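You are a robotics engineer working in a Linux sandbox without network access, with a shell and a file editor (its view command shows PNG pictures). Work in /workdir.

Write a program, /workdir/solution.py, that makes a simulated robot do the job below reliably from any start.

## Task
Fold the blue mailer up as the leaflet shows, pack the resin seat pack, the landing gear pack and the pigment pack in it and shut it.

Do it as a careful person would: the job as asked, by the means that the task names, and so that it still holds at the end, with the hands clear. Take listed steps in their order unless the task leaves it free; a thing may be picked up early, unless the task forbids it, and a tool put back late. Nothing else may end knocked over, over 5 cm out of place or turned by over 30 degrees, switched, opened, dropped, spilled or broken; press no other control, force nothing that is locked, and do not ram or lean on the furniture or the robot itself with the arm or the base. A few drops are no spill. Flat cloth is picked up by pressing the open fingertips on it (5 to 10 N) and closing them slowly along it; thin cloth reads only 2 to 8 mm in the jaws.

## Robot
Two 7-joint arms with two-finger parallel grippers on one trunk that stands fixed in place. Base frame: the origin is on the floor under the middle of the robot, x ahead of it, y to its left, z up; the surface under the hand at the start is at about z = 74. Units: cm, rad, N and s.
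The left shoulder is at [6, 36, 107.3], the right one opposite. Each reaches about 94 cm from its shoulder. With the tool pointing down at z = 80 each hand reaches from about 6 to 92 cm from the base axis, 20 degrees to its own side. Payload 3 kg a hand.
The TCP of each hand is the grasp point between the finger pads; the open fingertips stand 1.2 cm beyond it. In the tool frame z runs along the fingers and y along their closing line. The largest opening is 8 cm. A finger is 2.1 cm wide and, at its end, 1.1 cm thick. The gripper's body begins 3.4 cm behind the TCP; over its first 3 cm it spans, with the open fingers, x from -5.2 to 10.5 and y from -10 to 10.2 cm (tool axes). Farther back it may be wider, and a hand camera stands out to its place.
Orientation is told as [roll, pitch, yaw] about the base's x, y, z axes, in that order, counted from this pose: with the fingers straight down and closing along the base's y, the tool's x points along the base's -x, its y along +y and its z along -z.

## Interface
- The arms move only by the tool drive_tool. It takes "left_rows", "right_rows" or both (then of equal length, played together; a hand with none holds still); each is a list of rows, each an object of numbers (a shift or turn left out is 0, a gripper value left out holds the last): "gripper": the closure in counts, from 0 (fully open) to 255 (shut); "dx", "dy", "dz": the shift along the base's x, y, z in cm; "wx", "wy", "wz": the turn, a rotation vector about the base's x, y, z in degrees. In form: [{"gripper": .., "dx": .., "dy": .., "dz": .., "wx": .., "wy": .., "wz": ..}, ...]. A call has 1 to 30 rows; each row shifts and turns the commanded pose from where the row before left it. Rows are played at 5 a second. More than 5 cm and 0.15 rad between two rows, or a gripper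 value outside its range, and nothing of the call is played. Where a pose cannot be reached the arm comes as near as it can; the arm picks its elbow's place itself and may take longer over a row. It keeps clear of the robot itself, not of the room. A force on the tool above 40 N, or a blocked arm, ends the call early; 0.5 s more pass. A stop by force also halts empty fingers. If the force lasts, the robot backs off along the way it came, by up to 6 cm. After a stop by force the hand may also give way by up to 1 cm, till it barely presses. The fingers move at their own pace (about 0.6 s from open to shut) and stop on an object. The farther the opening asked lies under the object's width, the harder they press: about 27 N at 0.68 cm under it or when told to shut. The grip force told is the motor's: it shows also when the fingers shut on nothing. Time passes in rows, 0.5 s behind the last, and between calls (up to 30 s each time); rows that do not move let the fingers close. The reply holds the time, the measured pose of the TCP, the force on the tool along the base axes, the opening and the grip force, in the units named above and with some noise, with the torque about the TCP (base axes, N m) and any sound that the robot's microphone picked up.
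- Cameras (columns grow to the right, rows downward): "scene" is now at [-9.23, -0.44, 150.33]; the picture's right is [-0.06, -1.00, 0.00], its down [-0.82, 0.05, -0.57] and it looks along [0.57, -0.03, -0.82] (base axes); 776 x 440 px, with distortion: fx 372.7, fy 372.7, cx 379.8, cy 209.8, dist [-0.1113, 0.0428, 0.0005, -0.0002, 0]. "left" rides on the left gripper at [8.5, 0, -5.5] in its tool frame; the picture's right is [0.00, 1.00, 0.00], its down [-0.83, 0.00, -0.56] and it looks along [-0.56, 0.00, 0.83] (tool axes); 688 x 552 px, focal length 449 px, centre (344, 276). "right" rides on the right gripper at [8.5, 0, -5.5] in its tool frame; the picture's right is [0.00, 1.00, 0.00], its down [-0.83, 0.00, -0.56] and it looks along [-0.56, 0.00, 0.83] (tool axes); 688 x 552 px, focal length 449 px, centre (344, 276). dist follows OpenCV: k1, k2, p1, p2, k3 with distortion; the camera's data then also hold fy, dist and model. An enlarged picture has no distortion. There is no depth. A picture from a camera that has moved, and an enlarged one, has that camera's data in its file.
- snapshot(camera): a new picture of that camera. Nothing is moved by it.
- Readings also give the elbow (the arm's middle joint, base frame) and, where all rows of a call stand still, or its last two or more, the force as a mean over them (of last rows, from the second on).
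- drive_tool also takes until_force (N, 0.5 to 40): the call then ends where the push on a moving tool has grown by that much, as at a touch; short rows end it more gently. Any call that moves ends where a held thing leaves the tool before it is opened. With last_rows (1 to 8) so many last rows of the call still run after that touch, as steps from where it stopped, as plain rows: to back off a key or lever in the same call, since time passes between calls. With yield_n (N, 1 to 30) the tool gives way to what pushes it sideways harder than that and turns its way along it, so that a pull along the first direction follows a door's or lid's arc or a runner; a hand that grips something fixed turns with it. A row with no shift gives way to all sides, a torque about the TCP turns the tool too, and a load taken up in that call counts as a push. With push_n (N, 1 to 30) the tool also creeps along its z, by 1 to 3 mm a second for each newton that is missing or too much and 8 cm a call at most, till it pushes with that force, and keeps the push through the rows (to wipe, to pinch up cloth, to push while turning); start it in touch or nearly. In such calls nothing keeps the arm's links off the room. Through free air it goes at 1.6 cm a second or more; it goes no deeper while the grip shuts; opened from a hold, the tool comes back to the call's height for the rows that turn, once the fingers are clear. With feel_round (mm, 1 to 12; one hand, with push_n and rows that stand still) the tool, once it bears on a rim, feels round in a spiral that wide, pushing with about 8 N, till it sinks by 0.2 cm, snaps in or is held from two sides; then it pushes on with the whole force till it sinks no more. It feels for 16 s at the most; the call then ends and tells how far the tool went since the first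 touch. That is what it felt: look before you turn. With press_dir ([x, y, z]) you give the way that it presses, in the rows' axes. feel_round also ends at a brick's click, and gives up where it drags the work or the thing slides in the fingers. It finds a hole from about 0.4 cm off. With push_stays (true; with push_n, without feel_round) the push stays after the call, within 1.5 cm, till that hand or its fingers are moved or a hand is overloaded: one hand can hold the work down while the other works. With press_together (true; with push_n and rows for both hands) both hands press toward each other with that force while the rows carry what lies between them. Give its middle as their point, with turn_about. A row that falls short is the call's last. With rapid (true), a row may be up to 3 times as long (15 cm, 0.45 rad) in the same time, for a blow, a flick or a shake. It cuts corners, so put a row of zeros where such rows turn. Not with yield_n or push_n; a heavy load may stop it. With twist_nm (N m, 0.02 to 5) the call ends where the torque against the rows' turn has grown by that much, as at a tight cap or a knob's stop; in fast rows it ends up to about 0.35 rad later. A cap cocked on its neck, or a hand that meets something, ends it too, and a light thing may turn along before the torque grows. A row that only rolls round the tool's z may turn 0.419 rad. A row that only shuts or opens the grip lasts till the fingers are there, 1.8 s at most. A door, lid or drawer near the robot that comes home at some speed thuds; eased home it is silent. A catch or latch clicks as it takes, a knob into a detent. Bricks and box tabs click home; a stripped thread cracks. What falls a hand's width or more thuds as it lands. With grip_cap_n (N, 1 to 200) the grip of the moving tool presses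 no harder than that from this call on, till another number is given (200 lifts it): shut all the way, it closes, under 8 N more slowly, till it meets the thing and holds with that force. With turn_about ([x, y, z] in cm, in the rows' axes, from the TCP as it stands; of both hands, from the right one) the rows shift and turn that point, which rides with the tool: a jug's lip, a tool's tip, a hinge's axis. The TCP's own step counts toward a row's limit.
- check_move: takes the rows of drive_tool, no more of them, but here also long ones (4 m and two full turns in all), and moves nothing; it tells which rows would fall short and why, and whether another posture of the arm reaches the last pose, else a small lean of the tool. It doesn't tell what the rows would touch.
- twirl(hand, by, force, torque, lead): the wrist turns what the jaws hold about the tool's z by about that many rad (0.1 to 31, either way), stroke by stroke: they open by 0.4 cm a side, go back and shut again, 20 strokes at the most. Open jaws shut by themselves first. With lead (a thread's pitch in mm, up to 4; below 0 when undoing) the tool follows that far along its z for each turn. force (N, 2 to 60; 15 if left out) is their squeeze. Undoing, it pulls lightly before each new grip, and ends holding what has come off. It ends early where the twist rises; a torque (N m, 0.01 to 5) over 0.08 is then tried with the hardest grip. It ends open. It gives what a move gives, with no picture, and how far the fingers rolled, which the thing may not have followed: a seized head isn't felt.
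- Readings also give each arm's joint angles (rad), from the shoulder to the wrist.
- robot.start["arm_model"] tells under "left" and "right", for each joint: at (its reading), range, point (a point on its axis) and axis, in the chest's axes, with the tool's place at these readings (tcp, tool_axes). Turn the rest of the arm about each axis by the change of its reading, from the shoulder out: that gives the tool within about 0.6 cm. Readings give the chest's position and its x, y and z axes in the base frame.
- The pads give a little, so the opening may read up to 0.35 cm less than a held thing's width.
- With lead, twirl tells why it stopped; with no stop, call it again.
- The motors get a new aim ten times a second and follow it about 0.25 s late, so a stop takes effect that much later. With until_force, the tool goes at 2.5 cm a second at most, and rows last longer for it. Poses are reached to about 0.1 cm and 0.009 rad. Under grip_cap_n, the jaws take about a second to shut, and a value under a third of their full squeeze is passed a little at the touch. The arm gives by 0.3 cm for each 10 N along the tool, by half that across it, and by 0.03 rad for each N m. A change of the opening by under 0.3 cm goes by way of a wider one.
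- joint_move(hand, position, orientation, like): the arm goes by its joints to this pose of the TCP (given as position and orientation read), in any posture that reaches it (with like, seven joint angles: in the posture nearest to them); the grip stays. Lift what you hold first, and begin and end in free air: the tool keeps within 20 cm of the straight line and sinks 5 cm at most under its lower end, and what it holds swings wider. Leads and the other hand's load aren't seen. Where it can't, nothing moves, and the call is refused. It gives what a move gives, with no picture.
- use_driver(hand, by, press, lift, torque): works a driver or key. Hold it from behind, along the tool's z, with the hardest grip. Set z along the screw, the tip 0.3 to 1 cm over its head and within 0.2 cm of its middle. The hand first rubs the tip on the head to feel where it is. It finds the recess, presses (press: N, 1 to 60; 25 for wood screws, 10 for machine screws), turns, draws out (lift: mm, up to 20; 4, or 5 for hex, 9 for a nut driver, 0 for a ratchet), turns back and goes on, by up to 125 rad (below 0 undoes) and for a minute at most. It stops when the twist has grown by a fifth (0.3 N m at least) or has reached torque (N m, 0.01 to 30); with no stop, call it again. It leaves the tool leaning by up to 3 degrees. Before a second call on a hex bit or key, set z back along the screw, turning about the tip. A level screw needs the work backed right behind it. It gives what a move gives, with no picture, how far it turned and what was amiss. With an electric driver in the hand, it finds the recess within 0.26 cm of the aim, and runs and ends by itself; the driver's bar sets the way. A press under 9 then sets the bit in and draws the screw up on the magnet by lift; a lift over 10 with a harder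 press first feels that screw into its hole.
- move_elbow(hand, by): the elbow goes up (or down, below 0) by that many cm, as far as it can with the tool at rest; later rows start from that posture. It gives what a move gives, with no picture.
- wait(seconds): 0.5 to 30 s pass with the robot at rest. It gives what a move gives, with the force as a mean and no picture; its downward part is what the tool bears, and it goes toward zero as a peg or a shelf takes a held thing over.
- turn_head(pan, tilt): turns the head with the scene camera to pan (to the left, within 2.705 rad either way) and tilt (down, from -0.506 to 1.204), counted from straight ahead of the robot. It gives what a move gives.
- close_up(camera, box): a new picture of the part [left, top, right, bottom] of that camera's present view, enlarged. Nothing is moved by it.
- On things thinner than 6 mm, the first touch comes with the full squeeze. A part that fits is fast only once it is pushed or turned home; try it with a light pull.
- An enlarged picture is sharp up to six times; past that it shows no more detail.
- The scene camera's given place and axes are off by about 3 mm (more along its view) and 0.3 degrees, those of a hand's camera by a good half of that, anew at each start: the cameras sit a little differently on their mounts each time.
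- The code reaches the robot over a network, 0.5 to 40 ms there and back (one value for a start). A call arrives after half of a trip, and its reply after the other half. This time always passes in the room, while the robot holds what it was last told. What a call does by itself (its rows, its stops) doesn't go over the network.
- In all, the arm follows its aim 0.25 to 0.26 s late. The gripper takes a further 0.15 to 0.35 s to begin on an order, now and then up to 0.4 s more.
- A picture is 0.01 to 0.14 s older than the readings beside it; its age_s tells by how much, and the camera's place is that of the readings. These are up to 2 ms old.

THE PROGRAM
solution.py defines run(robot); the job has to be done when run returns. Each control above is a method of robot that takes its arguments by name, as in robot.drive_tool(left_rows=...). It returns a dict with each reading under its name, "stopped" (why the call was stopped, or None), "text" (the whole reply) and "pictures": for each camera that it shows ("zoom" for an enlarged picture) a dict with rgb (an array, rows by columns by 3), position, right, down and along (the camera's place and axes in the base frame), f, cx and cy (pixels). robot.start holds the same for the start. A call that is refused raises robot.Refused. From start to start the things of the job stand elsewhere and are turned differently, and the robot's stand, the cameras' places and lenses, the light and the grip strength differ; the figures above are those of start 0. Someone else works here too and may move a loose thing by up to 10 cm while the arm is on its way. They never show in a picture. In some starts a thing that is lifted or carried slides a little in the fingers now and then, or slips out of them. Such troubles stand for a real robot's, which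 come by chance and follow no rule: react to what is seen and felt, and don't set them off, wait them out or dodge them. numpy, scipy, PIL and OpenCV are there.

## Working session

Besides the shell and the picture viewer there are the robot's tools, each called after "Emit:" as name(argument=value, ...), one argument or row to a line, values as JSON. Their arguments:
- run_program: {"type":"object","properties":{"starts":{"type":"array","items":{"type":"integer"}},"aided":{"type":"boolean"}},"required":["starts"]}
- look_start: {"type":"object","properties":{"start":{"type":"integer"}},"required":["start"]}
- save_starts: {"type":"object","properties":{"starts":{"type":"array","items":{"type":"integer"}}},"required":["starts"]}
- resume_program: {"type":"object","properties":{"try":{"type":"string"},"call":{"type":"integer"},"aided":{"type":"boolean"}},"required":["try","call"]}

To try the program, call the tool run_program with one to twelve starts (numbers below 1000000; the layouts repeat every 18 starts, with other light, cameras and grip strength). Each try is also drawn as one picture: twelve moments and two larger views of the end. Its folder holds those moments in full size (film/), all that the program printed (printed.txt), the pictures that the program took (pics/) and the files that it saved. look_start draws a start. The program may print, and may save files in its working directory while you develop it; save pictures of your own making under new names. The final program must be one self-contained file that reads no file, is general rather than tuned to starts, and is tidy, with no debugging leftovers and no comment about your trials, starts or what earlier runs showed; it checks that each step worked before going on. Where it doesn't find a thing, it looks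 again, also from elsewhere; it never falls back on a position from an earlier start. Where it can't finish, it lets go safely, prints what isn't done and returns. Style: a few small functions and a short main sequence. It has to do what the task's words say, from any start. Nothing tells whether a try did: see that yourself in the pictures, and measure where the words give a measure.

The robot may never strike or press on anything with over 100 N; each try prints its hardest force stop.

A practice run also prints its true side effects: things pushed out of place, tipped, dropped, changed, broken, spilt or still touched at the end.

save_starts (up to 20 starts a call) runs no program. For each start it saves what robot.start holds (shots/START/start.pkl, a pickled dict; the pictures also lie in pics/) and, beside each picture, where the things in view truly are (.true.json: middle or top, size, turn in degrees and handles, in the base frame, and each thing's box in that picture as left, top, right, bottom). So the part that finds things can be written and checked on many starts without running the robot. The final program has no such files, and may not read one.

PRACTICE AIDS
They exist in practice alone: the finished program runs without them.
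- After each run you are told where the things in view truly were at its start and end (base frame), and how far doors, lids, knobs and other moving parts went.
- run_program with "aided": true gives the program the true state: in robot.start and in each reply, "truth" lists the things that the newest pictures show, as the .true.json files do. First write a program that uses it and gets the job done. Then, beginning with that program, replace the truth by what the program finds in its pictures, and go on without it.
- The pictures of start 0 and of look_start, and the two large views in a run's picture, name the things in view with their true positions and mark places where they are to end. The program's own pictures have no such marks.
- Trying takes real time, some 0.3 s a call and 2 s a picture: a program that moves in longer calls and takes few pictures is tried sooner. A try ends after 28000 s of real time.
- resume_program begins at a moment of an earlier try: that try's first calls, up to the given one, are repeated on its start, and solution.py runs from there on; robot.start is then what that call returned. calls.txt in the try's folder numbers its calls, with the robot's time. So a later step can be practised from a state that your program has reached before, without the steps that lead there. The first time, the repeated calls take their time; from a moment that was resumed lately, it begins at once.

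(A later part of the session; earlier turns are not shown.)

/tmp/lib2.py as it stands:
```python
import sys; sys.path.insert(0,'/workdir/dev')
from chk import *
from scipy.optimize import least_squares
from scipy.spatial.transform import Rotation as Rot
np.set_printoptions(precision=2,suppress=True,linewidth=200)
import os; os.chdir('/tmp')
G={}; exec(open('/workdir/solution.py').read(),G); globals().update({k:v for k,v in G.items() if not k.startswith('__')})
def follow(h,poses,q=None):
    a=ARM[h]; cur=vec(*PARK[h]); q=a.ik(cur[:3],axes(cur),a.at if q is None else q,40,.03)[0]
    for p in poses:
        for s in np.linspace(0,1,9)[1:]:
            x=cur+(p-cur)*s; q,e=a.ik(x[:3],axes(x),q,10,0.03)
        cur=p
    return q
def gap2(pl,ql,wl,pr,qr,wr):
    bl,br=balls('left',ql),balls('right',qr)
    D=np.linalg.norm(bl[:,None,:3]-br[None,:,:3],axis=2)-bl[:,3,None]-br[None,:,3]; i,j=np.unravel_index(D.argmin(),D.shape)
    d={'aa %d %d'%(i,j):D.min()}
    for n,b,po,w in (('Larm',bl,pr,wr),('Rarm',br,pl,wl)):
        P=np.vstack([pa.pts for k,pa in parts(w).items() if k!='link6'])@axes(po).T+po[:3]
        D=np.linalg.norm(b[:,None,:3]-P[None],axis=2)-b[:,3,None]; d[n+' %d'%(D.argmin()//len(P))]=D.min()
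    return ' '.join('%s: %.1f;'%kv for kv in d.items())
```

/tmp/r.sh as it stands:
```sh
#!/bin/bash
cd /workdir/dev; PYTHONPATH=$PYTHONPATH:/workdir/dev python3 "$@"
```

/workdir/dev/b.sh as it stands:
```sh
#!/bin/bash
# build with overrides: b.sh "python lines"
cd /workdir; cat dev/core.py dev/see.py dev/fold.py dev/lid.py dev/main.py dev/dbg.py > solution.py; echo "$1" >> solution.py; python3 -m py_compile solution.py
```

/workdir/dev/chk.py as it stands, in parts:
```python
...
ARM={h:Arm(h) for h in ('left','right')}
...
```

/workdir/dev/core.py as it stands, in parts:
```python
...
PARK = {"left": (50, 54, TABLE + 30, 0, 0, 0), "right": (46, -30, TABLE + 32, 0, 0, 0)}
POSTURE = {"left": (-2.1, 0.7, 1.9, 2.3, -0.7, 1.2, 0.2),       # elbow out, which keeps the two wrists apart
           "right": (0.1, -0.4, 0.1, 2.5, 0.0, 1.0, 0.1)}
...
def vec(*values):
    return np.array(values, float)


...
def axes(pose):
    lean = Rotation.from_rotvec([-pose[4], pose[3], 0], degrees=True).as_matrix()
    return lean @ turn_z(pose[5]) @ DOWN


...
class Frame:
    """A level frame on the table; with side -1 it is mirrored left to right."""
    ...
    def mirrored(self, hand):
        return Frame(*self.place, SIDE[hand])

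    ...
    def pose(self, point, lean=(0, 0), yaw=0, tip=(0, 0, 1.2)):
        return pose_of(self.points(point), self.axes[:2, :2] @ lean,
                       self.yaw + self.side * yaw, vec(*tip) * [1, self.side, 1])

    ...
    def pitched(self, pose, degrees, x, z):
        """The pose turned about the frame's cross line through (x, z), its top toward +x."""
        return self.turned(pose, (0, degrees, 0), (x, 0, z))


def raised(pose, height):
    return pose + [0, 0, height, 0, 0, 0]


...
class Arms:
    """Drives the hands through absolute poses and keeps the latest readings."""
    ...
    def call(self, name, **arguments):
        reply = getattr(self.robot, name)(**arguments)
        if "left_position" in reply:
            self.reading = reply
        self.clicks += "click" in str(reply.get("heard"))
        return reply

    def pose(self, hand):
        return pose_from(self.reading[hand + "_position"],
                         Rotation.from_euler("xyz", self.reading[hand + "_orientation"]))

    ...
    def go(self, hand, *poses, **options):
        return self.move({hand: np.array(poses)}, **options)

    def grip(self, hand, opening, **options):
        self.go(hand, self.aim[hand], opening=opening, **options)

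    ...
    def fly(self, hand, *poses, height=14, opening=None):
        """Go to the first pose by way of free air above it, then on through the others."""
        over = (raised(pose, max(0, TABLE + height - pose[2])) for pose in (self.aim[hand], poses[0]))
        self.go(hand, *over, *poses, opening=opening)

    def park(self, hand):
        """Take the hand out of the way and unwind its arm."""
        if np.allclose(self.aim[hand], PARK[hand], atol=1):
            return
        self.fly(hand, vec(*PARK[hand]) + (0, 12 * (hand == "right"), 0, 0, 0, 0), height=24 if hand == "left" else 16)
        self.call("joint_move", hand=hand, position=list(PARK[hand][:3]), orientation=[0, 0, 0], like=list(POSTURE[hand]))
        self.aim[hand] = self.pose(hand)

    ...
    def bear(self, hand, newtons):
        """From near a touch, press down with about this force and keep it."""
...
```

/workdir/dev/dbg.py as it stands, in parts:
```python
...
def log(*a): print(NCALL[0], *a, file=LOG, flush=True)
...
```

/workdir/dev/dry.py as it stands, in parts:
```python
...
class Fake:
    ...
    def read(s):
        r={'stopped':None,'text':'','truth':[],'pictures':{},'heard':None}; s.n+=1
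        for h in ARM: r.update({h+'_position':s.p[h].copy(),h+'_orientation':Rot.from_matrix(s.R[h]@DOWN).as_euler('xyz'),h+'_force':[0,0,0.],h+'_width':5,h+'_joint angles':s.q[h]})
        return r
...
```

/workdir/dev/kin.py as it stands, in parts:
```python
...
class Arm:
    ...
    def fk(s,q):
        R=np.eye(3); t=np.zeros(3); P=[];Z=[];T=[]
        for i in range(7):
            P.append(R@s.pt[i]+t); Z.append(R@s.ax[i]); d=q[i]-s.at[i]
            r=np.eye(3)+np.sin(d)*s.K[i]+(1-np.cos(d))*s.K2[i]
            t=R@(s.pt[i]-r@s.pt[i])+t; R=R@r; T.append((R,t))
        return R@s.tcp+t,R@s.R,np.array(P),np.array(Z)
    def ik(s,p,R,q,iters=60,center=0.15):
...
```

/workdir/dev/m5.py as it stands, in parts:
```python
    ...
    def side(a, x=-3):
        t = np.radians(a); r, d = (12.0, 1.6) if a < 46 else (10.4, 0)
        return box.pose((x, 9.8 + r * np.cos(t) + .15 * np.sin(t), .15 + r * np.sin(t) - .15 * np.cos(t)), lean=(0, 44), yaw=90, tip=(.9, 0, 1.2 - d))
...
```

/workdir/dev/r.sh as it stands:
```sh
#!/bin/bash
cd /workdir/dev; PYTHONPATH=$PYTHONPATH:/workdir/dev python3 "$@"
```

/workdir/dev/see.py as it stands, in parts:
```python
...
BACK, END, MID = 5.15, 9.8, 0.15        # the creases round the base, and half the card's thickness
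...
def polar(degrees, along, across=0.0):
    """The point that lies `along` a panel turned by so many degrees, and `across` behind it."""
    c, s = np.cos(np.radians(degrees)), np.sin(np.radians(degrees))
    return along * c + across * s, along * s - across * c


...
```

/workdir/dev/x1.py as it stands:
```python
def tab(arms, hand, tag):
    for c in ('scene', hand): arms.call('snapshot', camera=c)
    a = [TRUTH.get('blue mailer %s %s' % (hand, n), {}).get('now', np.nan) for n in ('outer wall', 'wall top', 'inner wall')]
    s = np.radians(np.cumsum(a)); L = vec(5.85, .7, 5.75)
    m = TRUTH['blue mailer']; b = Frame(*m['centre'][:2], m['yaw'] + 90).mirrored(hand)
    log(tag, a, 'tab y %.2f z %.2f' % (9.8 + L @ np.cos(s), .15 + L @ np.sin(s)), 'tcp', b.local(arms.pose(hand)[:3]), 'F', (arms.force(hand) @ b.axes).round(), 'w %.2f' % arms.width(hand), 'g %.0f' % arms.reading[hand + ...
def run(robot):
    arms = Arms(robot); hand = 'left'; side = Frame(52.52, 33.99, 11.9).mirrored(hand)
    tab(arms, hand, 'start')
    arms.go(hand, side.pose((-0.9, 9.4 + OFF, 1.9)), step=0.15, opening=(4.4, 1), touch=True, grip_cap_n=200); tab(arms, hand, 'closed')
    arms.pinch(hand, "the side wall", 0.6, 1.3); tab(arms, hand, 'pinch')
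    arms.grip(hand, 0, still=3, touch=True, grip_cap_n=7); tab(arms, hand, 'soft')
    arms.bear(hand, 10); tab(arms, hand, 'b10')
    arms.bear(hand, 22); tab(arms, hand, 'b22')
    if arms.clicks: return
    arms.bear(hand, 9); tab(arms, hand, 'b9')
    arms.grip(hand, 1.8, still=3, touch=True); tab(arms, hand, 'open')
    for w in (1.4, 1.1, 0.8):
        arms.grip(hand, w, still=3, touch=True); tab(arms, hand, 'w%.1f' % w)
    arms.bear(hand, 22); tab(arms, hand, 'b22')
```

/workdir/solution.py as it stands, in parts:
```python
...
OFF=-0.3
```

```bash
cd /workdir; cat $(ls -d runs/* | tail -1)/log.txt
```

```text
2 start [90.0, 90.7, 56.6] tab y 5.99 z 1.15 tcp [-1.19  8.49  3.07] F [-0. -1.  0.] w 4.40 g 1
5 closed [90.5, 68.7, 108.7] tab y 8.88 z 0.50 tcp [-0.98  9.37  3.13] F [0. 7. 5.] w 1.06 g 6
8 pinch [90.4, 68.3, 111.7] tab y 9.15 z 0.50 tcp [-1.02  9.51  3.13] F [1. 8. 5.] w 0.87 g 31
11 soft [90.4, 68.3, 111.7] tab y 9.15 z 0.50 tcp [-1.03  9.5   3.13] F [1. 8. 7.] w 0.87 g 30
16 b10 [90.4, 68.3, 111.7] tab y 9.15 z 0.50 tcp [-1.02  9.49  3.13] F [-2.  7.  9.] w 0.87 g 31
20 b22 [90.4, 68.4, 111.6] tab y 9.15 z 0.50 tcp [-1.01  9.48  3.13] F [-3.  9. 20.] w 0.87 g 31
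25 b9 [90.4, 68.4, 111.6] tab y 9.15 z 0.50 tcp [-1.03  9.47  3.1 ] F [-3.  8.  7.] w 0.87 g 31
28 open [89.2, 68.9, 100.7] tab y 8.12 z 0.62 tcp [-1.08  9.19  2.94] F [-1.  1. -1.] w 1.82 g 1
31 w1.4 [90.4, 69.4, 104.3] tab y 8.51 z 0.52 tcp [-1.02  9.3   2.92] F [ 0.  3. -1.] w 1.43 g 3
34 w1.1 [90.5, 68.6, 108.4] tab y 8.84 z 0.50 tcp [-1.01  9.38  2.94] F [ 1.  6. -0.] w 1.14 g 4
37 w0.8 [90.4, 69.5, 110.5] tab y 9.14 z 0.49 tcp [-1.    9.43  2.96] F [1. 6. 1.] w 0.92 g 19
42 b22 [90.4, 70.5, 109.6] tab y 9.15 z 0.48 tcp [-1.05  9.52  2.94] F [-2.  9. 19.] w 0.93 g 19
```

```bash
cd /workdir; python3 - <<'E'
s=open('dev/x1.py').read(); i=s.index("    arms.go(hand, side.pose")
s=s[:i]+'''    arms.go(hand, side.pose((-0.9, 9.45 + OFF, 1.9)), step=0.15, opening=(4.4, 1.4), touch=True, grip_cap_n=200); tab(arms, hand, 'closed')
    arms.bear(hand, 14); tab(arms, hand, 'b14')
    arms.go(hand, arms.aim[hand], opening=0.88, still=4, touch=True); tab(arms, hand, 'w.88')
    arms.bear(hand, 22); tab(arms, hand, 'b22')
    if arms.clicks: return
    arms.bear(hand, 30); tab(arms, hand, 'b30')
'''
open('dev/x1.py','w').write(s)
E
dev/b.sh "$(cat dev/x1.py)
OFF=-0.35"
```

```text
(no output)
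```

Emit:
resume_program(
  try="094_start10",
  call=192,
  aided=true,
)

```text
start 10: the program ran to its end; ended at 370 s after 20 calls; force stops 0; side effects: mailer front is still touched; mailer right front ear is still touched; mailer left side is still touched; mailer left roll is still touched; mailer left inner is still touched; picture: runs/097_start10/film.png
truly, at the start (base frame, cm): blue mailer middle [53.7, 10.1, 74.1], turned -76.0 degrees; resin seat pack middle [72.4, -33.8, 75.2], turned -159.0 degrees; blue mailer inside top [54.1, 10.2, 74.3], turned -76.0 degrees; landing gear pack middle [69.5, -27.3, 75.2], turned -156.0 degrees; pigment pack middle [66.5, -20.7, 75.2], turned -153.0 degrees; blue mailer left back ear middle [58.6, 23.4, 74.1], turned to 0.0 degrees (shut 90.0, open 0.0); blue mailer back wall middle [61.5, 12.0, 74.1], turned to -0.0 degrees (shut 90.0, open 0.0); blue mailer left lid wing middle [66.6, 24.4, 74.1], turned to 0.0 degrees (shut 90.0, open 0.0); blue mailer lid middle [69.2, 13.9, 74.1], turned to -0.0 degrees (shut 90.0, open 0.0); blue mailer left outer wall middle [50.7, 22.5, 74.1], turned to -0.0 degrees (shut 90.0, open 0.0); blue mailer left wall top middle [49.9, 25.7, 74.1], turned to -0.0 degrees (shut 90.0, open 0.0); blue mailer left inner wall middle [49.2, 28.7, 74.1], turned to 0.0 degrees (shut 90.0, open 0.0); blue mailer tuck flap middle [76.5, 15.7, 74.1], turned to -0.0 degrees (shut 90.0, open 0.0); blue mailer left front ear middle [43.2, 19.7, 74.1], turned to -0.0 degrees (shut 90.0, open 0.0); blue mailer front wall middle [45.9, 8.2, 74.1], turned to -0.0 degrees (shut 90.0, open 0.0); blue mailer right back ear middle [64.2, 0.6, 74.1], turned to 0.0 degrees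 (shut 90.0, open 0.0)
truly, at the end (base frame, cm): blue mailer middle [52.8, 33.9, 74.2], turned -78.0 degrees; blue mailer inside top [53.2, 34.0, 74.3], turned -78.0 degrees; blue mailer left outer wall middle [50.8, 43.5, 77.1], turned to 90.4 degrees (shut 90.0, open 0.0); blue mailer left inner wall middle [50.9, 42.9, 77.1], turned to 89.3 degrees (shut 90.0, open 0.0); blue mailer left wall top middle [50.9, 43.2, 79.9], turned to 90.9 degrees (shut 90.0, open 0.0); blue mailer left back ear middle [54.0, 43.9, 77.1], turned to 90.2 degrees (shut 90.0, open 0.0); blue mailer right front ear middle [49.8, 21.3, 76.9], turned to -8.4 degrees (shut 90.0, open 0.0); blue mailer front wall middle [47.7, 32.9, 77.0], turned to 89.7 degrees (shut 90.0, open 0.0); blue mailer right outer wall middle [55.4, 21.4, 74.2], turned to 0.9 degrees (shut 90.0, open 0.0); blue mailer left lid wing middle [56.6, 45.8, 84.9], turned to 0.1 degrees (shut 90.0, open 0.0); blue mailer back wall middle [58.1, 35.0, 77.1], turned to 84.1 degrees (shut 90.0, open 0.0); blue mailer right inner wall middle [56.7, 15.2, 74.5], turned to 1.2 degrees (shut 90.0, open 0.0); blue mailer lid middle [58.8, 35.2, 84.9], turned to 0.9 degrees (shut 90.0, open 0.0); blue mailer tuck flap middle [59.4, 35.3, 92.4], turned to 1.4 degrees (shut 90.0, open 0.0)
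truly, parts that move: blue mailer left back ear turns from 90 (shut) to 0 (open) degrees: 0 at the start, 0 to 93.5 on the way, 90.2 at the end; blue mailer back wall turns from 90 (shut) to 0 (open) degrees: -0 at the start, -0 to 84.2 on the way, 84.1 at the end; blue mailer left lid wing turns from 90 (shut) to 0 (open) degrees: 0 at the start, 0 to 0.1 on the way, 0.1 at the end; blue mailer lid turns from 90 (shut) to 0 (open) degrees: -0 at the start, -0 to 1 on the way, 0.9 at the end; blue mailer left outer wall turns from 90 (shut) to 0 (open) degrees: -0 at the start, -0 to 90.5 on the way, 90.4 at the end; blue mailer left wall top turns from 90 (shut) to 0 (open) degrees: -0 at the start, -0 to 90.9 on the way, 90.9 at the end; blue mailer left inner wall turns from 90 (shut) to 0 (open) degrees: 0 at the start, 0 to 103.2 on the way, 89.3 at the end; blue mailer tuck flap turns from 90 (shut) to 0 (open) degrees: -0 at the start, -0 to 1.4 on the way, 1.4 at the end
```

```bash
cd /workdir; cat $(ls -d runs/* | tail -1)/log.txt; dev/b.sh "$(cat dev/x1.py)
OFF=0.4"
```

```text
2 start [90.0, 90.7, 56.6] tab y 5.99 z 1.15 tcp [-1.19  8.49  3.07] F [-0. -1.  0.] w 4.40 g 1
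5 closed [90.5, 73.2, 97.0] tab y 8.15 z 0.52 tcp [-1.05  9.09  3.16] F [-1.  3.  6.] w 1.58 g 10
9 b14 [90.5, 72.8, 97.7] tab y 8.18 z 0.52 tcp [-1.05  9.1   3.16] F [-2.  3. 13.] w 1.58 g 9
10 stopped in row 4 (left hand): the held thing left the tool; the commanded pose is now the  [0.  0.8 0.1] [-1.2  0.7  0.9]
14 w.88 [90.4, 76.8, 103.2] tab y 9.12 z 0.41 tcp [-1.03  9.52  2.94] F [2. 7. 3.] w 0.97 g 7
16 HEARD click
20 b22 [90.4, 90.9, 89.3] tab y 9.12 z 0.23 tcp [-1.05  9.5   2.57] F [ 1.  9. 23.] w 0.98 g 7
```

Emit:
resume_program(
  try="094_start10",
  call=192,
  aided=true,
)

```text
start 10: the program ran to its end; ended at 375 s after 23 calls; force stops 0; side effects: mailer front is still touched; mailer right front ear is still touched; mailer left side is still touched; mailer left roll is still touched; mailer left inner is still touched; picture: runs/098_start10/film.png
truly, at the start (base frame, cm): blue mailer middle [53.7, 10.1, 74.1], turned -76.0 degrees; resin seat pack middle [72.4, -33.8, 75.2], turned -159.0 degrees; blue mailer inside top [54.1, 10.2, 74.3], turned -76.0 degrees; landing gear pack middle [69.5, -27.3, 75.2], turned -156.0 degrees; pigment pack middle [66.5, -20.7, 75.2], turned -153.0 degrees; blue mailer left back ear middle [58.6, 23.4, 74.1], turned to 0.0 degrees (shut 90.0, open 0.0); blue mailer back wall middle [61.5, 12.0, 74.1], turned to -0.0 degrees (shut 90.0, open 0.0); blue mailer left lid wing middle [66.6, 24.4, 74.1], turned to 0.0 degrees (shut 90.0, open 0.0); blue mailer lid middle [69.2, 13.9, 74.1], turned to -0.0 degrees (shut 90.0, open 0.0); blue mailer left outer wall middle [50.7, 22.5, 74.1], turned to -0.0 degrees (shut 90.0, open 0.0); blue mailer left wall top middle [49.9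, 25.7, 74.1], turned to -0.0 degrees (shut 90.0, open 0.0); blue mailer left inner wall middle [49.2, 28.7, 74.1], turned to 0.0 degrees (shut 90.0, open 0.0); blue mailer tuck flap middle [76.5, 15.7, 74.1], turned to -0.0 degrees (shut 90.0, open 0.0); blue mailer left front ear middle [43.2, 19.7, 74.1], turned to -0.0 degrees (shut 90.0, open 0.0); blue mailer front wall middle [45.9, 8.2, 74.1], turned to -0.0 degrees (shut 90.0, open 0.0); blue mailer right back ear middle [64.2, 0.6, 74.1], turned to 0.0 degrees (shut 90.0, open 0.0)
truly, at the end (base frame, cm): blue mailer middle [52.7, 34.3, 74.1], turned -78.0 degrees; blue mailer inside top [53.0, 34.3, 74.3], turned -78.0 degrees; blue mailer left outer wall middle [50.6, 43.9, 77.1], turned to 89.6 degrees (shut 90.0, open 0.0); blue mailer left inner wall middle [50.7, 43.3, 77.2], turned to 92.2 degrees (shut 90.0, open 0.0); blue mailer left front ear middle [47.8, 42.9, 76.9], turned to 89.4 degrees (shut 90.0, open 0.0); blue mailer left wall top middle [50.7, 43.6, 80.0], turned to 88.3 degrees (shut 90.0, open 0.0); blue mailer left back ear middle [53.8, 44.2, 77.1], turned to 89.4 degrees (shut 90.0, open 0.0); blue mailer right front ear middle [49.7, 21.6, 76.9], turned to -8.8 degrees (shut 90.0, open 0.0); blue mailer front wall middle [47.6, 33.2, 77.0], turned to 88.9 degrees (shut 90.0, open 0.0); blue mailer right outer wall middle [55.3, 21.8, 74.2], turned to 0.8 degrees (shut 90.0, open 0.0); blue mailer left lid wing middle [56.5, 46.1, 84.9], turned to 0.1 degrees (shut 90.0, open 0.0); blue mailer back wall middle [58.0, 35.4, 77.0], turned to 83.7 degrees (shut 90.0, open 0.0); blue mailer right inner wall middle [56.6, 15.5, 74.4], turned to 1.2 degrees (shut 90.0, open 0.0);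 blue mailer lid middle [58.8, 35.6, 84.9], turned to 0.9 degrees (shut 90.0, open 0.0); blue mailer tuck flap middle [59.4, 35.7, 92.4], turned to 1.4 degrees (shut 90.0, open 0.0)
truly, parts that move: blue mailer left back ear turns from 90 (shut) to 0 (open) degrees: 0 at the start, 0 to 93.5 on the way, 89.4 at the end; blue mailer back wall turns from 90 (shut) to 0 (open) degrees: -0 at the start, -0 to 83.9 on the way, 83.7 at the end; blue mailer left lid wing turns from 90 (shut) to 0 (open) degrees: 0 at the start, 0 to 0.1 on the way, 0.1 at the end; blue mailer lid turns from 90 (shut) to 0 (open) degrees: -0 at the start, -0 to 1 on the way, 0.9 at the end; blue mailer left outer wall turns from 90 (shut) to 0 (open) degrees: -0 at the start, -0 to 90 on the way, 89.6 at the end; blue mailer left wall top turns from 90 (shut) to 0 (open) degrees: -0 at the start, -0 to 90.7 on the way, 88.3 at the end; blue mailer left inner wall turns from 90 (shut) to 0 (open) degrees: 0 at the start, 0 to 109.2 on the way, 92.2 at the end; blue mailer tuck flap turns from 90 (shut) to 0 (open) degrees: -0 at the start, -0 to 1.4 on the way, 1.4 at the end
```

```bash
cd /workdir; cat $(ls -d runs/* | tail -1)/log.txt
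```

```text
2 start [90.0, 90.7, 56.6] tab y 5.99 z 1.15 tcp [-1.19  8.49  3.07] F [-0. -1.  0.] w 4.40 g 1
3 stopped in row 8 (left hand): the held thing left the tool; the commanded pose is now the  [ 0.3 -1.1 -0.5] [-0.4  1.3 -0.2]
5 stopped in row 2 (left hand): the held thing left the tool; the commanded pose is now the  [ 1.5 -4.3 -0.2] [-0.1  3.4  0.5]
9 closed [89.6, 69.8, 106.1] tab y 8.73 z 0.51 tcp [-1.09  9.53  3.1 ] F [-2. -4.  1.] w 1.44 g 2
16 b14 [89.7, 70.1, 106.4] tab y 8.79 z 0.50 tcp [-1.1   9.55  2.67] F [-3. -6. 13.] w 1.44 g 3
19 w.88 [89.9, 69.5, 109.2] tab y 9.01 z 0.50 tcp [-1.1   9.43  2.67] F [-4. -6. 15.] w 1.01 g 7
21 HEARD click
23 b22 [89.6, 88.3, 92.2] tab y 9.15 z 0.28 tcp [-1.08  9.5   2.59] F [-4. -3. 21.] w 0.92 g 5
```

```bash
cd /workdir; python3 - <<'E'
s=open('dev/x1.py').read(); i=s.index("    arms.go(hand, side.pose")
s=s[:i]+'''    arms.go(hand, side.pose((-0.9, 9.45 + OFF, 1.6)), step=0.2, opening=(4.4, 2.2), touch=True, grip_cap_n=200); tab(arms, hand, 'closed')
    for opening, newtons in ((2.2, 12), (0.85, 22), (0.9, 30), (2.2, 8), (0.7, 16), (0.92, 30)):
        arms.grip(hand, opening, still=3, touch=True); tab(arms, hand, 'w%.2f' % opening)
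        arms.bear(hand, newtons); tab(arms, hand, 'b%d' % newtons)
        if arms.clicks: return
'''
open('dev/x1.py','w').write(s)
E
dev/b.sh "$(cat dev/x1.py)
OFF=-0.4"
```

```text
(no output)
```

Emit:
resume_program(
  try="094_start10",
  call=192,
  aided=true,
)

```text
start 10: the program ran to its end; ended at 381 s after 41 calls; force stops 0; side effects: mailer front is still touched; mailer right front ear is still touched; mailer left side is still touched; mailer left roll is still touched; mailer left inner is still touched; picture: runs/099_start10/film.png
truly, at the start (base frame, cm): blue mailer middle [53.7, 10.1, 74.1], turned -76.0 degrees; resin seat pack middle [72.4, -33.8, 75.2], turned -159.0 degrees; blue mailer inside top [54.1, 10.2, 74.3], turned -76.0 degrees; landing gear pack middle [69.5, -27.3, 75.2], turned -156.0 degrees; pigment pack middle [66.5, -20.7, 75.2], turned -153.0 degrees; blue mailer left back ear middle [58.6, 23.4, 74.1], turned to 0.0 degrees (shut 90.0, open 0.0); blue mailer back wall middle [61.5, 12.0, 74.1], turned to -0.0 degrees (shut 90.0, open 0.0); blue mailer left lid wing middle [66.6, 24.4, 74.1], turned to 0.0 degrees (shut 90.0, open 0.0); blue mailer lid middle [69.2, 13.9, 74.1], turned to -0.0 degrees (shut 90.0, open 0.0); blue mailer left outer wall middle [50.7, 22.5, 74.1], turned to -0.0 degrees (shut 90.0, open 0.0); blue mailer left wall top middle [49.9, 25.7, 74.1], turned to -0.0 degrees (shut 90.0, open 0.0); blue mailer left inner wall middle [49.2, 28.7, 74.1], turned to 0.0 degrees (shut 90.0, open 0.0); blue mailer tuck flap middle [76.5, 15.7, 74.1], turned to -0.0 degrees (shut 90.0, open 0.0); blue mailer left front ear middle [43.2, 19.7, 74.1], turned to -0.0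 degrees (shut 90.0, open 0.0); blue mailer front wall middle [45.9, 8.2, 74.1], turned to -0.0 degrees (shut 90.0, open 0.0); blue mailer right back ear middle [64.2, 0.6, 74.1], turned to 0.0 degrees (shut 90.0, open 0.0)
truly, at the end (base frame, cm): blue mailer middle [52.8, 34.0, 74.1], turned -78.0 degrees; blue mailer inside top [53.2, 34.1, 74.3], turned -78.0 degrees; blue mailer left outer wall middle [50.8, 43.6, 77.1], turned to 90.4 degrees (shut 90.0, open 0.0); blue mailer left inner wall middle [50.9, 43.0, 77.1], turned to 89.3 degrees (shut 90.0, open 0.0); blue mailer left wall top middle [50.9, 43.2, 79.9], turned to 91.1 degrees (shut 90.0, open 0.0); blue mailer left back ear middle [54.0, 43.9, 77.1], turned to 90.1 degrees (shut 90.0, open 0.0); blue mailer right front ear middle [49.8, 21.4, 76.9], turned to -8.6 degrees (shut 90.0, open 0.0); blue mailer front wall middle [47.7, 33.0, 77.0], turned to 89.4 degrees (shut 90.0, open 0.0); blue mailer right outer wall middle [55.4, 21.5, 74.2], turned to 0.9 degrees (shut 90.0, open 0.0); blue mailer left lid wing middle [56.6, 45.8, 84.9], turned to 0.1 degrees (shut 90.0, open 0.0); blue mailer back wall middle [58.1, 35.1, 77.1], turned to 84.1 degrees (shut 90.0, open 0.0); blue mailer right inner wall middle [56.7, 15.3, 74.4], turned to 1.2 degrees (shut 90.0, open 0.0); blue mailer lid middle [58.8, 35.3, 84.9], turned to 0.9 degrees (shut 90.0, open 0.0); blue mailer tuck flap middle [59.4, 35.4, 92.4], turned to 1.4 degrees (shut 90.0, open 0.0)
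truly, parts that move: blue mailer left back ear turns from 90 (shut) to 0 (open) degrees: 0 at the start, 0 to 93.5 on the way, 90.1 at the end; blue mailer back wall turns from 90 (shut) to 0 (open) degrees: -0 at the start, -0 to 84.3 on the way, 84.1 at the end; blue mailer left lid wing turns from 90 (shut) to 0 (open) degrees: 0 at the start, 0 to 0.1 on the way, 0.1 at the end; blue mailer lid turns from 90 (shut) to 0 (open) degrees: -0 at the start, -0 to 1 on the way, 0.9 at the end; blue mailer left outer wall turns from 90 (shut) to 0 (open) degrees: -0 at the start, -0 to 90.5 on the way, 90.4 at the end; blue mailer left wall top turns from 90 (shut) to 0 (open) degrees: -0 at the start, -0 to 91.1 on the way, 91.1 at the end; blue mailer left inner wall turns from 90 (shut) to 0 (open) degrees: 0 at the start, 0 to 109.4 on the way, 89.3 at the end; blue mailer tuck flap turns from 90 (shut) to 0 (open) degrees: -0 at the start, -0 to 1.4 on the way, 1.4 at the end
```

```bash
cd /workdir; cat $(ls -d runs/* | tail -1)/log.txt; dev/b.sh "$(cat dev/x1.py)
OFF=0.45"
```

```text
2 start [90.0, 90.7, 56.6] tab y 5.99 z 1.15 tcp [-1.19  8.49  3.07] F [-0. -1.  0.] w 4.40 g 1
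5 closed [89.4, 90.8, 71.6] tab y 7.37 z 0.53 tcp [-1.09  8.81  2.85] F [-0. -2.  5.] w 2.29 g 6
8 w2.20 [89.3, 90.8, 71.7] tab y 7.38 z 0.54 tcp [-1.09  8.82  2.85] F [ 0. -2.  6.] w 2.30 g 6
12 b12 [89.2, 90.8, 72.0] tab y 7.40 z 0.53 tcp [-1.08  8.83  2.82] F [-1. -1. 10.] w 2.30 g 5
15 w0.85 [90.5, 68.8, 109.0] tab y 8.92 z 0.50 tcp [-1.04  9.4   2.83] F [-0. 10. 12.] w 1.05 g 13
20 b22 [90.5, 68.8, 109.4] tab y 8.96 z 0.50 tcp [-1.01  9.38  2.8 ] F [-1. 10. 20.] w 1.00 g 12
23 w0.90 [90.4, 68.8, 109.4] tab y 8.96 z 0.50 tcp [-1.06  9.45  2.67] F [ 2.  8. 15.] w 1.05 g 7
27 b30 [90.4, 69.0, 109.3] tab y 8.97 z 0.50 tcp [-1.02  9.44  2.6 ] F [-7.  9. 28.] w 1.06 g 7
30 w2.20 [89.9, 69.4, 109.3] tab y 9.01 z 0.50 tcp [-1.    9.5   2.74] F [-1.  2.  9.] w 2.23 g 0
33 b8 [89.9, 69.4, 109.3] tab y 9.01 z 0.50 tcp [-1.    9.5   2.74] F [-1.  1.  8.] w 2.23 g 0
36 w0.70 [90.4, 71.7, 108.4] tab y 9.14 z 0.47 tcp [-1.01  9.51  2.75] F [-0.  2.  8.] w 0.92 g 12
38 HEARD click
41 b16 [90.4, 91.1, 89.3] tab y 9.14 z 0.23 tcp [-0.98  9.52  2.58] F [-1. 10. 17.] w 0.90 g 12
```

Emit:
resume_program(
  try="094_start10",
  call=192,
  aided=true,
)

```text
start 10: the program ran to its end; ended at 369 s after 20 calls; force stops 0; side effects: mailer front is still touched; mailer right front ear is still touched; mailer left side is still touched; mailer left roll is still touched; mailer left inner is still touched; picture: runs/100_start10/film.png
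truly, at the start (base frame, cm): blue mailer middle [53.7, 10.1, 74.1], turned -76.0 degrees; resin seat pack middle [72.4, -33.8, 75.2], turned -159.0 degrees; blue mailer inside top [54.1, 10.2, 74.3], turned -76.0 degrees; landing gear pack middle [69.5, -27.3, 75.2], turned -156.0 degrees; pigment pack middle [66.5, -20.7, 75.2], turned -153.0 degrees; blue mailer left back ear middle [58.6, 23.4, 74.1], turned to 0.0 degrees (shut 90.0, open 0.0); blue mailer back wall middle [61.5, 12.0, 74.1], turned to -0.0 degrees (shut 90.0, open 0.0); blue mailer left lid wing middle [66.6, 24.4, 74.1], turned to 0.0 degrees (shut 90.0, open 0.0); blue mailer lid middle [69.2, 13.9, 74.1], turned to -0.0 degrees (shut 90.0, open 0.0); blue mailer left outer wall middle [50.7, 22.5, 74.1], turned to -0.0 degrees (shut 90.0, open 0.0); blue mailer left wall top middle [49.9, 25.7, 74.1], turned to -0.0 degrees (shut 90.0, open 0.0); blue mailer left inner wall middle [49.2, 28.7, 74.1], turned to 0.0 degrees (shut 90.0, open 0.0); blue mailer tuck flap middle [76.5, 15.7, 74.1], turned to -0.0 degrees (shut 90.0, open 0.0); blue mailer left front ear middle [43.2, 19.7, 74.1], turned to -0.0 degrees (shut 90.0, open 0.0); blue mailer front wall middle [45.9, 8.2, 74.1], turned to -0.0 degrees (shut 90.0, open 0.0); blue mailer right back ear middle [64.2, 0.6, 74.1], turned to 0.0 degrees (shut 90.0, open 0.0)
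truly, at the end (base frame, cm): blue mailer middle [52.7, 34.4, 74.1], turned -78.0 degrees; blue mailer inside top [53.1, 34.5, 74.3], turned -78.0 degrees; blue mailer left outer wall middle [50.6, 44.0, 77.1], turned to 89.7 degrees (shut 90.0, open 0.0); blue mailer left inner wall middle [50.7, 43.4, 77.2], turned to 94.5 degrees (shut 90.0, open 0.0); blue mailer left front ear middle [47.8, 43.1, 76.9], turned to 89.5 degrees (shut 90.0, open 0.0); blue mailer left wall top middle [50.7, 43.7, 80.0], turned to 86.0 degrees (shut 90.0, open 0.0); blue mailer left back ear middle [53.8, 44.4, 77.1], turned to 89.4 degrees (shut 90.0, open 0.0); blue mailer right front ear middle [49.7, 21.8, 76.9], turned to -8.4 degrees (shut 90.0, open 0.0); blue mailer front wall middle [47.6, 33.3, 77.0], turned to 89.0 degrees (shut 90.0, open 0.0); blue mailer right outer wall middle [55.3, 21.9, 74.2], turned to 0.9 degrees (shut 90.0, open 0.0); blue mailer left lid wing middle [56.5, 46.3, 84.9], turned to 0.1 degrees (shut 90.0, open 0.0); blue mailer back wall middle [58.0, 35.5, 77.0], turned to 83.9 degrees (shut 90.0, open 0.0); blue mailer right inner wall middle [56.7, 15.7, 74.4], turned to 1.2 degrees (shut 90.0, open 0.0); blue mailer lid middle [58.7, 35.7, 84.9], turned to 0.9 degrees (shut 90.0, open 0.0); blue mailer tuck flap middle [59.4, 35.8, 92.4], turned to 1.4 degrees (shut 90.0, open 0.0)
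truly, parts that move: blue mailer left back ear turns from 90 (shut) to 0 (open) degrees: 0 at the start, 0 to 93.5 on the way, 89.4 at the end; blue mailer back wall turns from 90 (shut) to 0 (open) degrees: -0 at the start, -0 to 83.9 on the way, 83.9 at the end; blue mailer left lid wing turns from 90 (shut) to 0 (open) degrees: 0 at the start, 0 to 0.1 on the way, 0.1 at the end; blue mailer lid turns from 90 (shut) to 0 (open) degrees: -0 at the start, -0 to 1 on the way, 0.9 at the end; blue mailer left outer wall turns from 90 (shut) to 0 (open) degrees: -0 at the start, -0 to 90 on the way, 89.7 at the end; blue mailer left wall top turns from 90 (shut) to 0 (open) degrees: -0 at the start, -0 to 90.7 on the way, 86 at the end; blue mailer left inner wall turns from 90 (shut) to 0 (open) degrees: 0 at the start, 0 to 109.5 on the way, 94.5 at the end; blue mailer tuck flap turns from 90 (shut) to 0 (open) degrees: -0 at the start, -0 to 1.4 on the way, 1.4 at the end
```

```bash
cd /workdir; cat $(ls -d runs/* | tail -1)/log.txt
```

```text
2 start [90.0, 90.7, 56.6] tab y 5.99 z 1.15 tcp [-1.19  8.49  3.07] F [-0. -1.  0.] w 4.40 g 1
5 closed [88.9, 82.7, 84.1] tab y 7.80 z 0.53 tcp [-1.05  9.18  2.83] F [ -2. -11.   4.] w 2.30 g 5
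8 w2.20 [88.9, 81.9, 85.3] tab y 7.84 z 0.53 tcp [-1.06  9.22  2.83] F [ -2. -10.   4.] w 2.29 g 5
13 b12 [88.9, 81.0, 86.7] tab y 7.89 z 0.53 tcp [-1.04  9.24  2.72] F [-2. -6. 11.] w 2.27 g 4
16 w0.85 [90.0, 69.3, 109.5] tab y 9.02 z 0.50 tcp [-1.09  9.49  2.79] F [-2. -2. 13.] w 0.97 g 9
17 HEARD click
20 b22 [89.7, 86.0, 94.5] tab y 9.15 z 0.30 tcp [-1.07  9.5   2.6 ] F [-5. -1. 19.] w 0.93 g 8
```

```bash
cd /workdir; sec(){ awk -v s="== runs/094_start$1" '/^==/{p=($0==s);next} p' /tmp/all.txt; }; for s in 6 9 12 2; do sec $s | sed -n '/STEP fold the back/,/STEP form the right/p' | grep " e[0-9]" | sed 's/^[0-9]* \([a-z0-9 ]*\) |.* w [0-9.]* [0-9.]*/\1/' | tr '\n' ';'; echo; done
```

```text
carried e55;behind e52;back132 e55;slid e56;pressed e55;back rest e53;be start e68;be170 Lsing e49;be out e66;ear150 Lsing e54;ear pinched Lsing e54;lid pushed e24;lid stands e29;lifted L j1 0.02 e33;down L j1 0.14 e30;side87 e22;turned e15;rolled e16;pinch e16;borne e17;shut e18;
carried e56;behind e51;back132 e55;slid e55;pressed e56;back rest e53;be start e68;be170 Lsing e49;be out e67;ear150 Lsing e55;ear pinched Lsing e55;lid pushed e24;lid stands e30;lifted L j1 0.01 e34;down L j1 0.13 e30;side87 e22;turned e15;rolled e16;pinch e16;borne e17;shut e17;
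carried e56;behind e51;back132 e55;slid e55;pressed e55;back rest e53;be start e68;be170 Lsing e49;be out e67;ear150 Lsing e55;ear pinched Lsing e55;lid pushed e24;lid stands e29;lifted L j1 0.05 e33;down L j1 0.16 e29;side87 e21;turned e14;rolled e16;pinch e16;borne e17;shut e18;
carried e55;behind e51;back132 e55;slid e55;pressed e56;back rest e53;be start e68;be170 Lsing e49;be out e67;ear150 e68;ear pinched e67;lid pushed e61;lid stands e63;lifted e66;down e66;side87 e62;turned e62;rolled e56;pinch e56;borne e56;shut e52;
```

```bash
cd /workdir; cat dev/kin.py; dev/b.sh ""; cat > /tmp/a.py <<'E'
exec(open('/tmp/lib2.py').read())
a=ARM['left']
def trace(poses,q,cur,c=0.):
    for p in poses:
        n=max(2,int(max(np.linalg.norm(p[:3]-cur[:3])/4,np.abs(p[3:]-cur[3:]).sum()/8)))
        for s in np.linspace(0,1,n+1)[1:]:
            x=cur+(p-cur)*s; q,e=a.ik(x[:3],axes(x),q,10,c)
            print(x.round(0),q,'e%.0f'%a.fk(q)[2][3][1])
        cur=p; print()
    return q
cur=vec(*PARK['left']); q=a.ik(cur[:3],axes(cur),vec(*POSTURE['left']),40,.03)[0]; print(q)
box=Frame(52,34,12)
def behind(angle,hand='left'):
    y, x = polar(angle, 3.3, 1.2)
    pose = box.mirrored(hand).pose((x - BACK, 9.45 + y, 2.6), (0, 22), -90, tip=(0, 3.05, 1.2))
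    return box.pitched(pose, -6, -BACK, MID)
b=behind(-45)
trace([raised(b,82-b[2]),b,behind(50),behind(150)],q,cur)
E
/tmp/r.sh /tmp/a.py
```

```text
import numpy as np, pickle
from scipy.spatial.transform import Rotation as Rot
_S=pickle.load(open('/workdir/shots/0/start.pkl','rb'))
def skew(a): return np.array([[0,-a[2],a[1]],[a[2],0,-a[0]],[-a[1],a[0],0]])
class Arm:
    def __init__(s,hand,start=_S):
        m=start['arm_model'][hand]; o=np.array(start['chest position'])
        s.at=np.array(m['at']); s.lo,s.hi=np.array(m['range']).T
        s.pt=np.array(m['point'])+o; ax=np.array(m['axis']); s.ax=ax/np.linalg.norm(ax,axis=1)[:,None]
        s.tcp=np.array(m['tcp'])+o; s.R=np.array(m['tool_axes']).T
        s.K=[skew(a) for a in s.ax]; s.K2=[k@k for k in s.K]; s.hand=hand
    def fk(s,q):
        R=np.eye(3); t=np.zeros(3); P=[];Z=[];T=[]
        for i in range(7):
            P.append(R@s.pt[i]+t); Z.append(R@s.ax[i]); d=q[i]-s.at[i]
            r=np.eye(3)+np.sin(d)*s.K[i]+(1-np.cos(d))*s.K2[i]
            t=R@(s.pt[i]-r@s.pt[i])+t; R=R@r; T.append((R,t))
        return R@s.tcp+t,R@s.R,np.array(P),np.array(Z)
    def ik(s,p,R,q,iters=60,center=0.15):
        q=np.array(q,float); mid=(s.lo+s.hi)/2; half=(s.hi-s.lo)/2
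        for it in range(iters):
            p0,R0,P,Z=s.fk(q)
            e=np.r_[(p-p0)/20,Rot.from_matrix(R@R0.T).as_rotvec()]
            J=np.vstack([np.cross(Z,p0-P).T/20,Z.T])
            n=np.linalg.norm(e); e=e*min(1,.4/max(n,1e-9))
            Ji=J.T@np.linalg.inv(J@J.T+1e-3*np.eye(6))
            u=(q-mid)/half
            dq=Ji@e+(np.eye(7)-Ji@J)@(-center*u**5*(it<iters-8))
            q=np.clip(q+dq,s.lo,s.hi)
        p0,R0,_,_=s.fk(q)
        return q,np.linalg.norm(p-p0)+20*np.linalg.norm(Rot.from_matrix(R@R0.T).as_rotvec())
    def margin(s,q): return np.minimum(q-s.lo,s.hi-q)
    def best(s,p,R,n=6):
        rng=np.random.default_rng(0); out=[]
        for k in range(n):
            q,e=s.ik(p,R,s.at+(k>0)*rng.normal(0,1,7)*[.5,.3,.6,.2,1,.5,1.5])
            out.append((e if e>.3 else -s.margin(q).min(),q))
        return min(out,key=lambda x:x[0])
[-2.1   0.75  1.87  2.3  -0.76  1.23  0.18]
[ 49.  53. 102.  -1.   2.  -6.] [-2.12  0.8   1.86  2.36 -0.8   1.19  0.11] e58
[ 48.  52. 101.  -2.   3. -12.] [-2.13  0.85  1.85  2.42 -0.83  1.16  0.03] e59
[ 47.  51.  99.  -2.   5. -18.] [-2.14  0.89  1.83  2.47 -0.87  1.13 -0.05] e60
[ 46.  51.  97.  -3.   6. -24.] [-2.15  0.93  1.8   2.52 -0.91  1.1  -0.13] e61
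[ 45.  50.  96.  -4.   8. -30.] [-2.16  0.97  1.76  2.57 -0.96  1.06 -0.22] e61
[ 45.  49.  94.  -5.   9. -37.] [-2.17  1.01  1.72  2.62 -1.01  1.03 -0.31] e62
[ 44.  48.  92.  -5.  11. -43.] [-2.18  1.04  1.68  2.66 -1.06  0.99 -0.39] e63
[ 43.  47.  90.  -6.  13. -49.] [-2.19  1.07  1.62  2.7  -1.11  0.96 -0.48] e63
[ 42.  46.  89.  -7.  14. -55.] [-2.2   1.1   1.56  2.73 -1.17  0.92 -0.58] e64
[ 41.  45.  87.  -8.  16. -61.] [-2.21  1.12  1.5   2.76 -1.24  0.88 -0.67] e64
[ 40.  44.  85.  -9.  17. -67.] [-2.21  1.14  1.42  2.79 -1.31  0.85 -0.77] e64
[ 39.  44.  84.  -9.  19. -73.] [-2.21  1.16  1.35  2.81 -1.38  0.81 -0.86] e65
[ 38.  43.  82. -10.  20. -79.] [-2.21  1.17  1.26  2.82 -1.46  0.77 -0.96] e65

[ 38.  43.  80. -10.  20. -79.] [-2.15  1.18  1.16  2.79 -1.54  0.73 -0.94] e66
[ 38.  43.  77. -10.  20. -79.] [-2.1   1.21  1.07  2.75 -1.63  0.71 -0.91] e66

[ 40.  44.  77. -10.  20. -79.] [-2.05  1.23  1.1   2.69 -1.57  0.73 -0.94] e67
[ 43.  45.  78. -10.  20. -79.] [-2.01  1.25  1.13  2.62 -1.51  0.75 -0.96] e67

[ 44.  43.  78. -10.  20. -79.] [-1.94  1.26  1.13  2.62 -1.55  0.74 -0.87] e68
[ 45.  40.  78. -10.  20. -79.] [-1.87  1.28  1.13  2.61 -1.59  0.74 -0.78] e68
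```

```bash
cd /workdir; for d in runs/09[2-4]*; do echo -n "$d: "; grep -A3 "STEP form the left" $d/log.txt | grep -o "find 0 \[[^]]*\]\|Lsing.*\| e[0-9]*$" | tr '\n' ' '; echo; done; grep -A3 "STEP form the left" runs/094_start6/log.txt; sed -n '140,160p' runs/094_start6/calls.txt | tr '\n' ';'; echo; sed -n '142,162p' runs/094_start3/calls.txt | tr '\n' ';'
```

```text
runs/092_start14: 
runs/093_start0: find 0 [52.17 34.2  11.9 ]  e68  e68 
runs/093_start1: find 0 [52.88 33.95 11.89]  e67  e68 
runs/093_start12: 
runs/093_start14: find 0 [52.11 34.23 11.93] Lsing e55 Lsing e55 
runs/093_start3: find 0 [52.21 33.93 11.77]  e68  e68 
runs/093_start7: find 0 [52.16 34.22 11.81]  e68  e68 
runs/094_start10: find 0 [52.52 33.99 11.9 ]  e68  e68 
runs/094_start12: find 0 [52.21 33.84 11.59] Lsing e55 Lsing e55 
runs/094_start2: find 0 [52.87 34.04 11.64]  e68  e67 
runs/094_start3: find 0 [52.14 34.03 11.97]  e68  e68 
runs/094_start4: find 0 [57.58 34.22 12.07]  e67  e67 
runs/094_start5: find 0 [52.97 34.12 11.85]  e67  e68 
runs/094_start6: find 0 [51.9  33.95 12.01] Lsing e54 Lsing e54 
runs/094_start9: find 0 [52.2  34.23 12.32] Lsing e55 Lsing e55 
150 STEP form the left side [[0.45, 0.159, -0.953, -0.242, -0.27, 0.432], [51.91, 33.95, 12.01], 39.5, [152, 79, 607, 339]]
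151 find 0 [51.9  33.95 12.01] 1.00 ('err', array([ 0.  , -0.05,  0.01]))
159 ear150 | B=70 F=86 Lbe=103 Lfe=152 Rbe=-15 Rfe=-8 | [52.0, 34.0, 74.2] -78.0 0 FL [1. 1. 0.] FR [-1.  1. 13.] w 5.00 0.27 Lsing e54
163 ear pinched | B=70 F=85 Lbe=102 Lfe=172 Rbe=-15 Rfe=-8 | [51.8, 34.1, 74.2] -77.0 0 FL [ 5.  0. -0.] FR [-3. -3. 13.] w 0.71 0.27 Lsing e54
140 276.3 s wait;141 279.6 s drive_tool;142 280.9 s drive_tool;143 280.9 s snapshot;144 281.0 s snapshot;145 281.0 s snapshot;146 284.6 s drive_tool;147 285.7 s joint_move;148 290.2 s drive_tool;149 291.5 s joint_move;150 291.5 s close_up;151 291.8 s close_up;152 298.0 s drive_tool;153 299.6 s drive_tool;154 300.7 s drive_tool;155 302.2 s drive_tool;156 303.6 s drive_tool;157 309.3 s drive_tool;158 312.8 s drive_tool;159 312.8 s snapshot;160 313.7 s drive_tool;
142 275.8 s snapshot;143 275.8 s snapshot;144 275.9 s snapshot;145 279.4 s drive_tool;146 281.3 s joint_move;147 285.8 s drive_tool;148 287.1 s joint_move;149 287.1 s close_up;150 287.5 s close_up;151 293.6 s drive_tool;152 295.1 s drive_tool;153 296.2 s drive_tool;154 297.7 s drive_tool;155 299.1 s drive_tool;156 300.4 s drive_tool;157 306.6 s drive_tool;158 310.2 s drive_tool;159 310.2 s snapshot;160 311.0 s drive_tool;161 312.9 s drive_tool;162 317.4 s wait;
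```

```bash
cd /workdir; cat > dev/x2.py <<'E'
def run(robot):
    arms = Arms(robot); box = Frame(51.9, 33.95, 12.01); hand = 'left'
    Q = lambda t: log(t, arms.pose('left').round(), vec(*arms.reading['left_joint angles']), vec(*arms.reading['left_elbow']))
    def behind(angle):
        y, x = polar(angle, 3.3, 1.2)
        pose = box.mirrored(hand).pose((x - BACK, 9.45 + y, 2.6), (0, 22), -90, tip=(0, 3.05, 1.2))
        return box.pitched(pose, -6, -BACK, MID)
    Q('out'); arms.fly(hand, vec(*PARK[hand]), height=24); Q('flown')
    for k in range(2):
        r = arms.call("joint_move", hand=hand, position=list(PARK[hand][:3]), orientation=[0, 0, 0], like=list(POSTURE[hand])); Q('jm'); log(r['text'][:300])
    arms.aim[hand] = arms.pose(hand)
    arms.park('right')
    arms.fly(hand, raised(behind(-45), 4), opening=5, height=8); Q('over')
E
dev/b.sh "$(cat dev/x2.py)"
```

```text
(no output)
```

Emit:
resume_program(
  try="094_start6",
  call=145,
)

```text
start 6: the program ran to its end; ended at 296 s after 6 calls; force stops 0; side effects: none; picture: runs/101_start6/film.png
truly, at the start (base frame, cm): blue mailer middle [53.0, 13.5, 74.1], turned -98.0 degrees; resin seat pack middle [50.9, -25.8, 75.2], turned 133.0 degrees; blue mailer inside top [53.4, 13.4, 74.3], turned -98.0 degrees; landing gear pack middle [55.9, -20.6, 75.2], turned 136.0 degrees; pigment pack middle [60.9, -15.4, 75.2], turned 139.0 degrees; blue mailer left outer wall middle [54.7, 26.1, 74.1], turned to -0.0 degrees (shut 90.0, open 0.0); blue mailer front wall middle [45.1, 14.6, 74.1], turned to 0.0 degrees (shut 90.0, open 0.0); blue mailer back wall middle [61.0, 12.4, 74.1], turned to -0.0 degrees (shut 90.0, open 0.0); blue mailer left front ear middle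 [46.7, 26.2, 74.1], turned to -0.0 degrees (shut 90.0, open 0.0); blue mailer left back ear middle [62.4, 24.1, 74.1], turned to 0.0 degrees (shut 90.0, open 0.0); blue mailer left wall top middle [55.1, 29.3, 74.1], turned to -0.0 degrees (shut 90.0, open 0.0); blue mailer left inner wall middle [55.5, 32.5, 74.1], turned to -0.0 degrees (shut 90.0, open 0.0); blue mailer lid middle [68.8, 11.4, 74.1], turned to -0.0 degrees (shut 90.0, open 0.0); blue mailer left lid wing middle [70.3, 22.1, 74.1], turned to 0.0 degrees (shut 90.0, open 0.0); blue mailer right outer wall middle [51.3, 0.9, 74.1], turned to -0.0 degrees (shut 90.0, open 0.0); blue mailer right front ear middle [43.6, 2.9, 74.1], turned to -0.0 degrees (shut 90.0, open 0.0)
truly, at the end (base frame, cm): blue mailer middle [51.9, 33.9, 74.2], turned -78.0 degrees; resin seat pack middle [50.9, -25.8, 75.2], turned 133.0 degrees; blue mailer inside top [52.3, 34.0, 74.3], turned -78.0 degrees; landing gear pack middle [55.9, -20.6, 75.2], turned 136.0 degrees; pigment pack middle [60.9, -15.4, 75.2], turned 139.0 degrees; blue mailer left front ear middle [43.8, 44.2, 76.9], turned to -7.5 degrees (shut 90.0, open 0.0); blue mailer left outer wall middle [49.3, 46.4, 74.2], turned to 0.3 degrees (shut 90.0, open 0.0); blue mailer front wall middle [46.5, 32.8, 77.0], turned to 83.2 degrees (shut 90.0, open 0.0); blue mailer left wall top middle [48.6, 49.5, 74.2], turned to 0.0 degrees (shut 90.0, open 0.0); blue mailer left inner wall middle [48.0, 52.6, 74.2], turned to -0.0 degrees (shut 90.0, open 0.0); blue mailer left back ear middle [54.1, 43.5, 77.5], turned to 102.8 degrees (shut 90.0, open 0.0); blue mailer left lid wing middle [58.6, 46.3, 84.2], turned to -1.2 degrees (shut 90.0, open 0.0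); blue mailer back wall middle [58.0, 35.2, 76.9], turned to 68.4 degrees (shut 90.0, open 0.0); blue mailer lid middle [60.8, 35.7, 84.2], turned to 0.8 degrees (shut 90.0, open 0.0); blue mailer right front ear middle [48.7, 21.2, 76.9], turned to -7.4 degrees (shut 90.0, open 0.0); blue mailer right outer wall middle [54.5, 21.4, 74.2], turned to -0.0 degrees (shut 90.0, open 0.0)
truly, parts that move: blue mailer left outer wall turns from 90 (shut) to 0 (open) degrees: -0 at the start, -0 to 0.6 on the way, 0.3 at the end; blue mailer front wall turns from 90 (shut) to 0 (open) degrees: 0 at the start, -7 to 143.4 on the way, 83.2 at the end; blue mailer back wall turns from 90 (shut) to 0 (open) degrees: -0 at the start, -1 to 149.6 on the way, 68.4 at the end; blue mailer left front ear turns from 90 (shut) to 0 (open) degrees: -0 at the start, -19.5 to 0.1 on the way, -7.5 at the end; blue mailer left back ear turns from 90 (shut) to 0 (open) degrees: 0 at the start, -33.9 to 172 on the way, 102.8 at the end; blue mailer left wall top turns from 90 (shut) to 0 (open) degrees: -0 at the start, -0 to 0.1 on the way, 0 at the end; blue mailer left inner wall turns from 90 (shut) to 0 (open) degrees: -0 at the start, -0 to -0 on the way, -0 at the end; blue mailer lid turns from 90 (shut) to 0 (open) degrees: -0 at the start, -0.1 to 8.7 on the way, 0.8 at the end
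```

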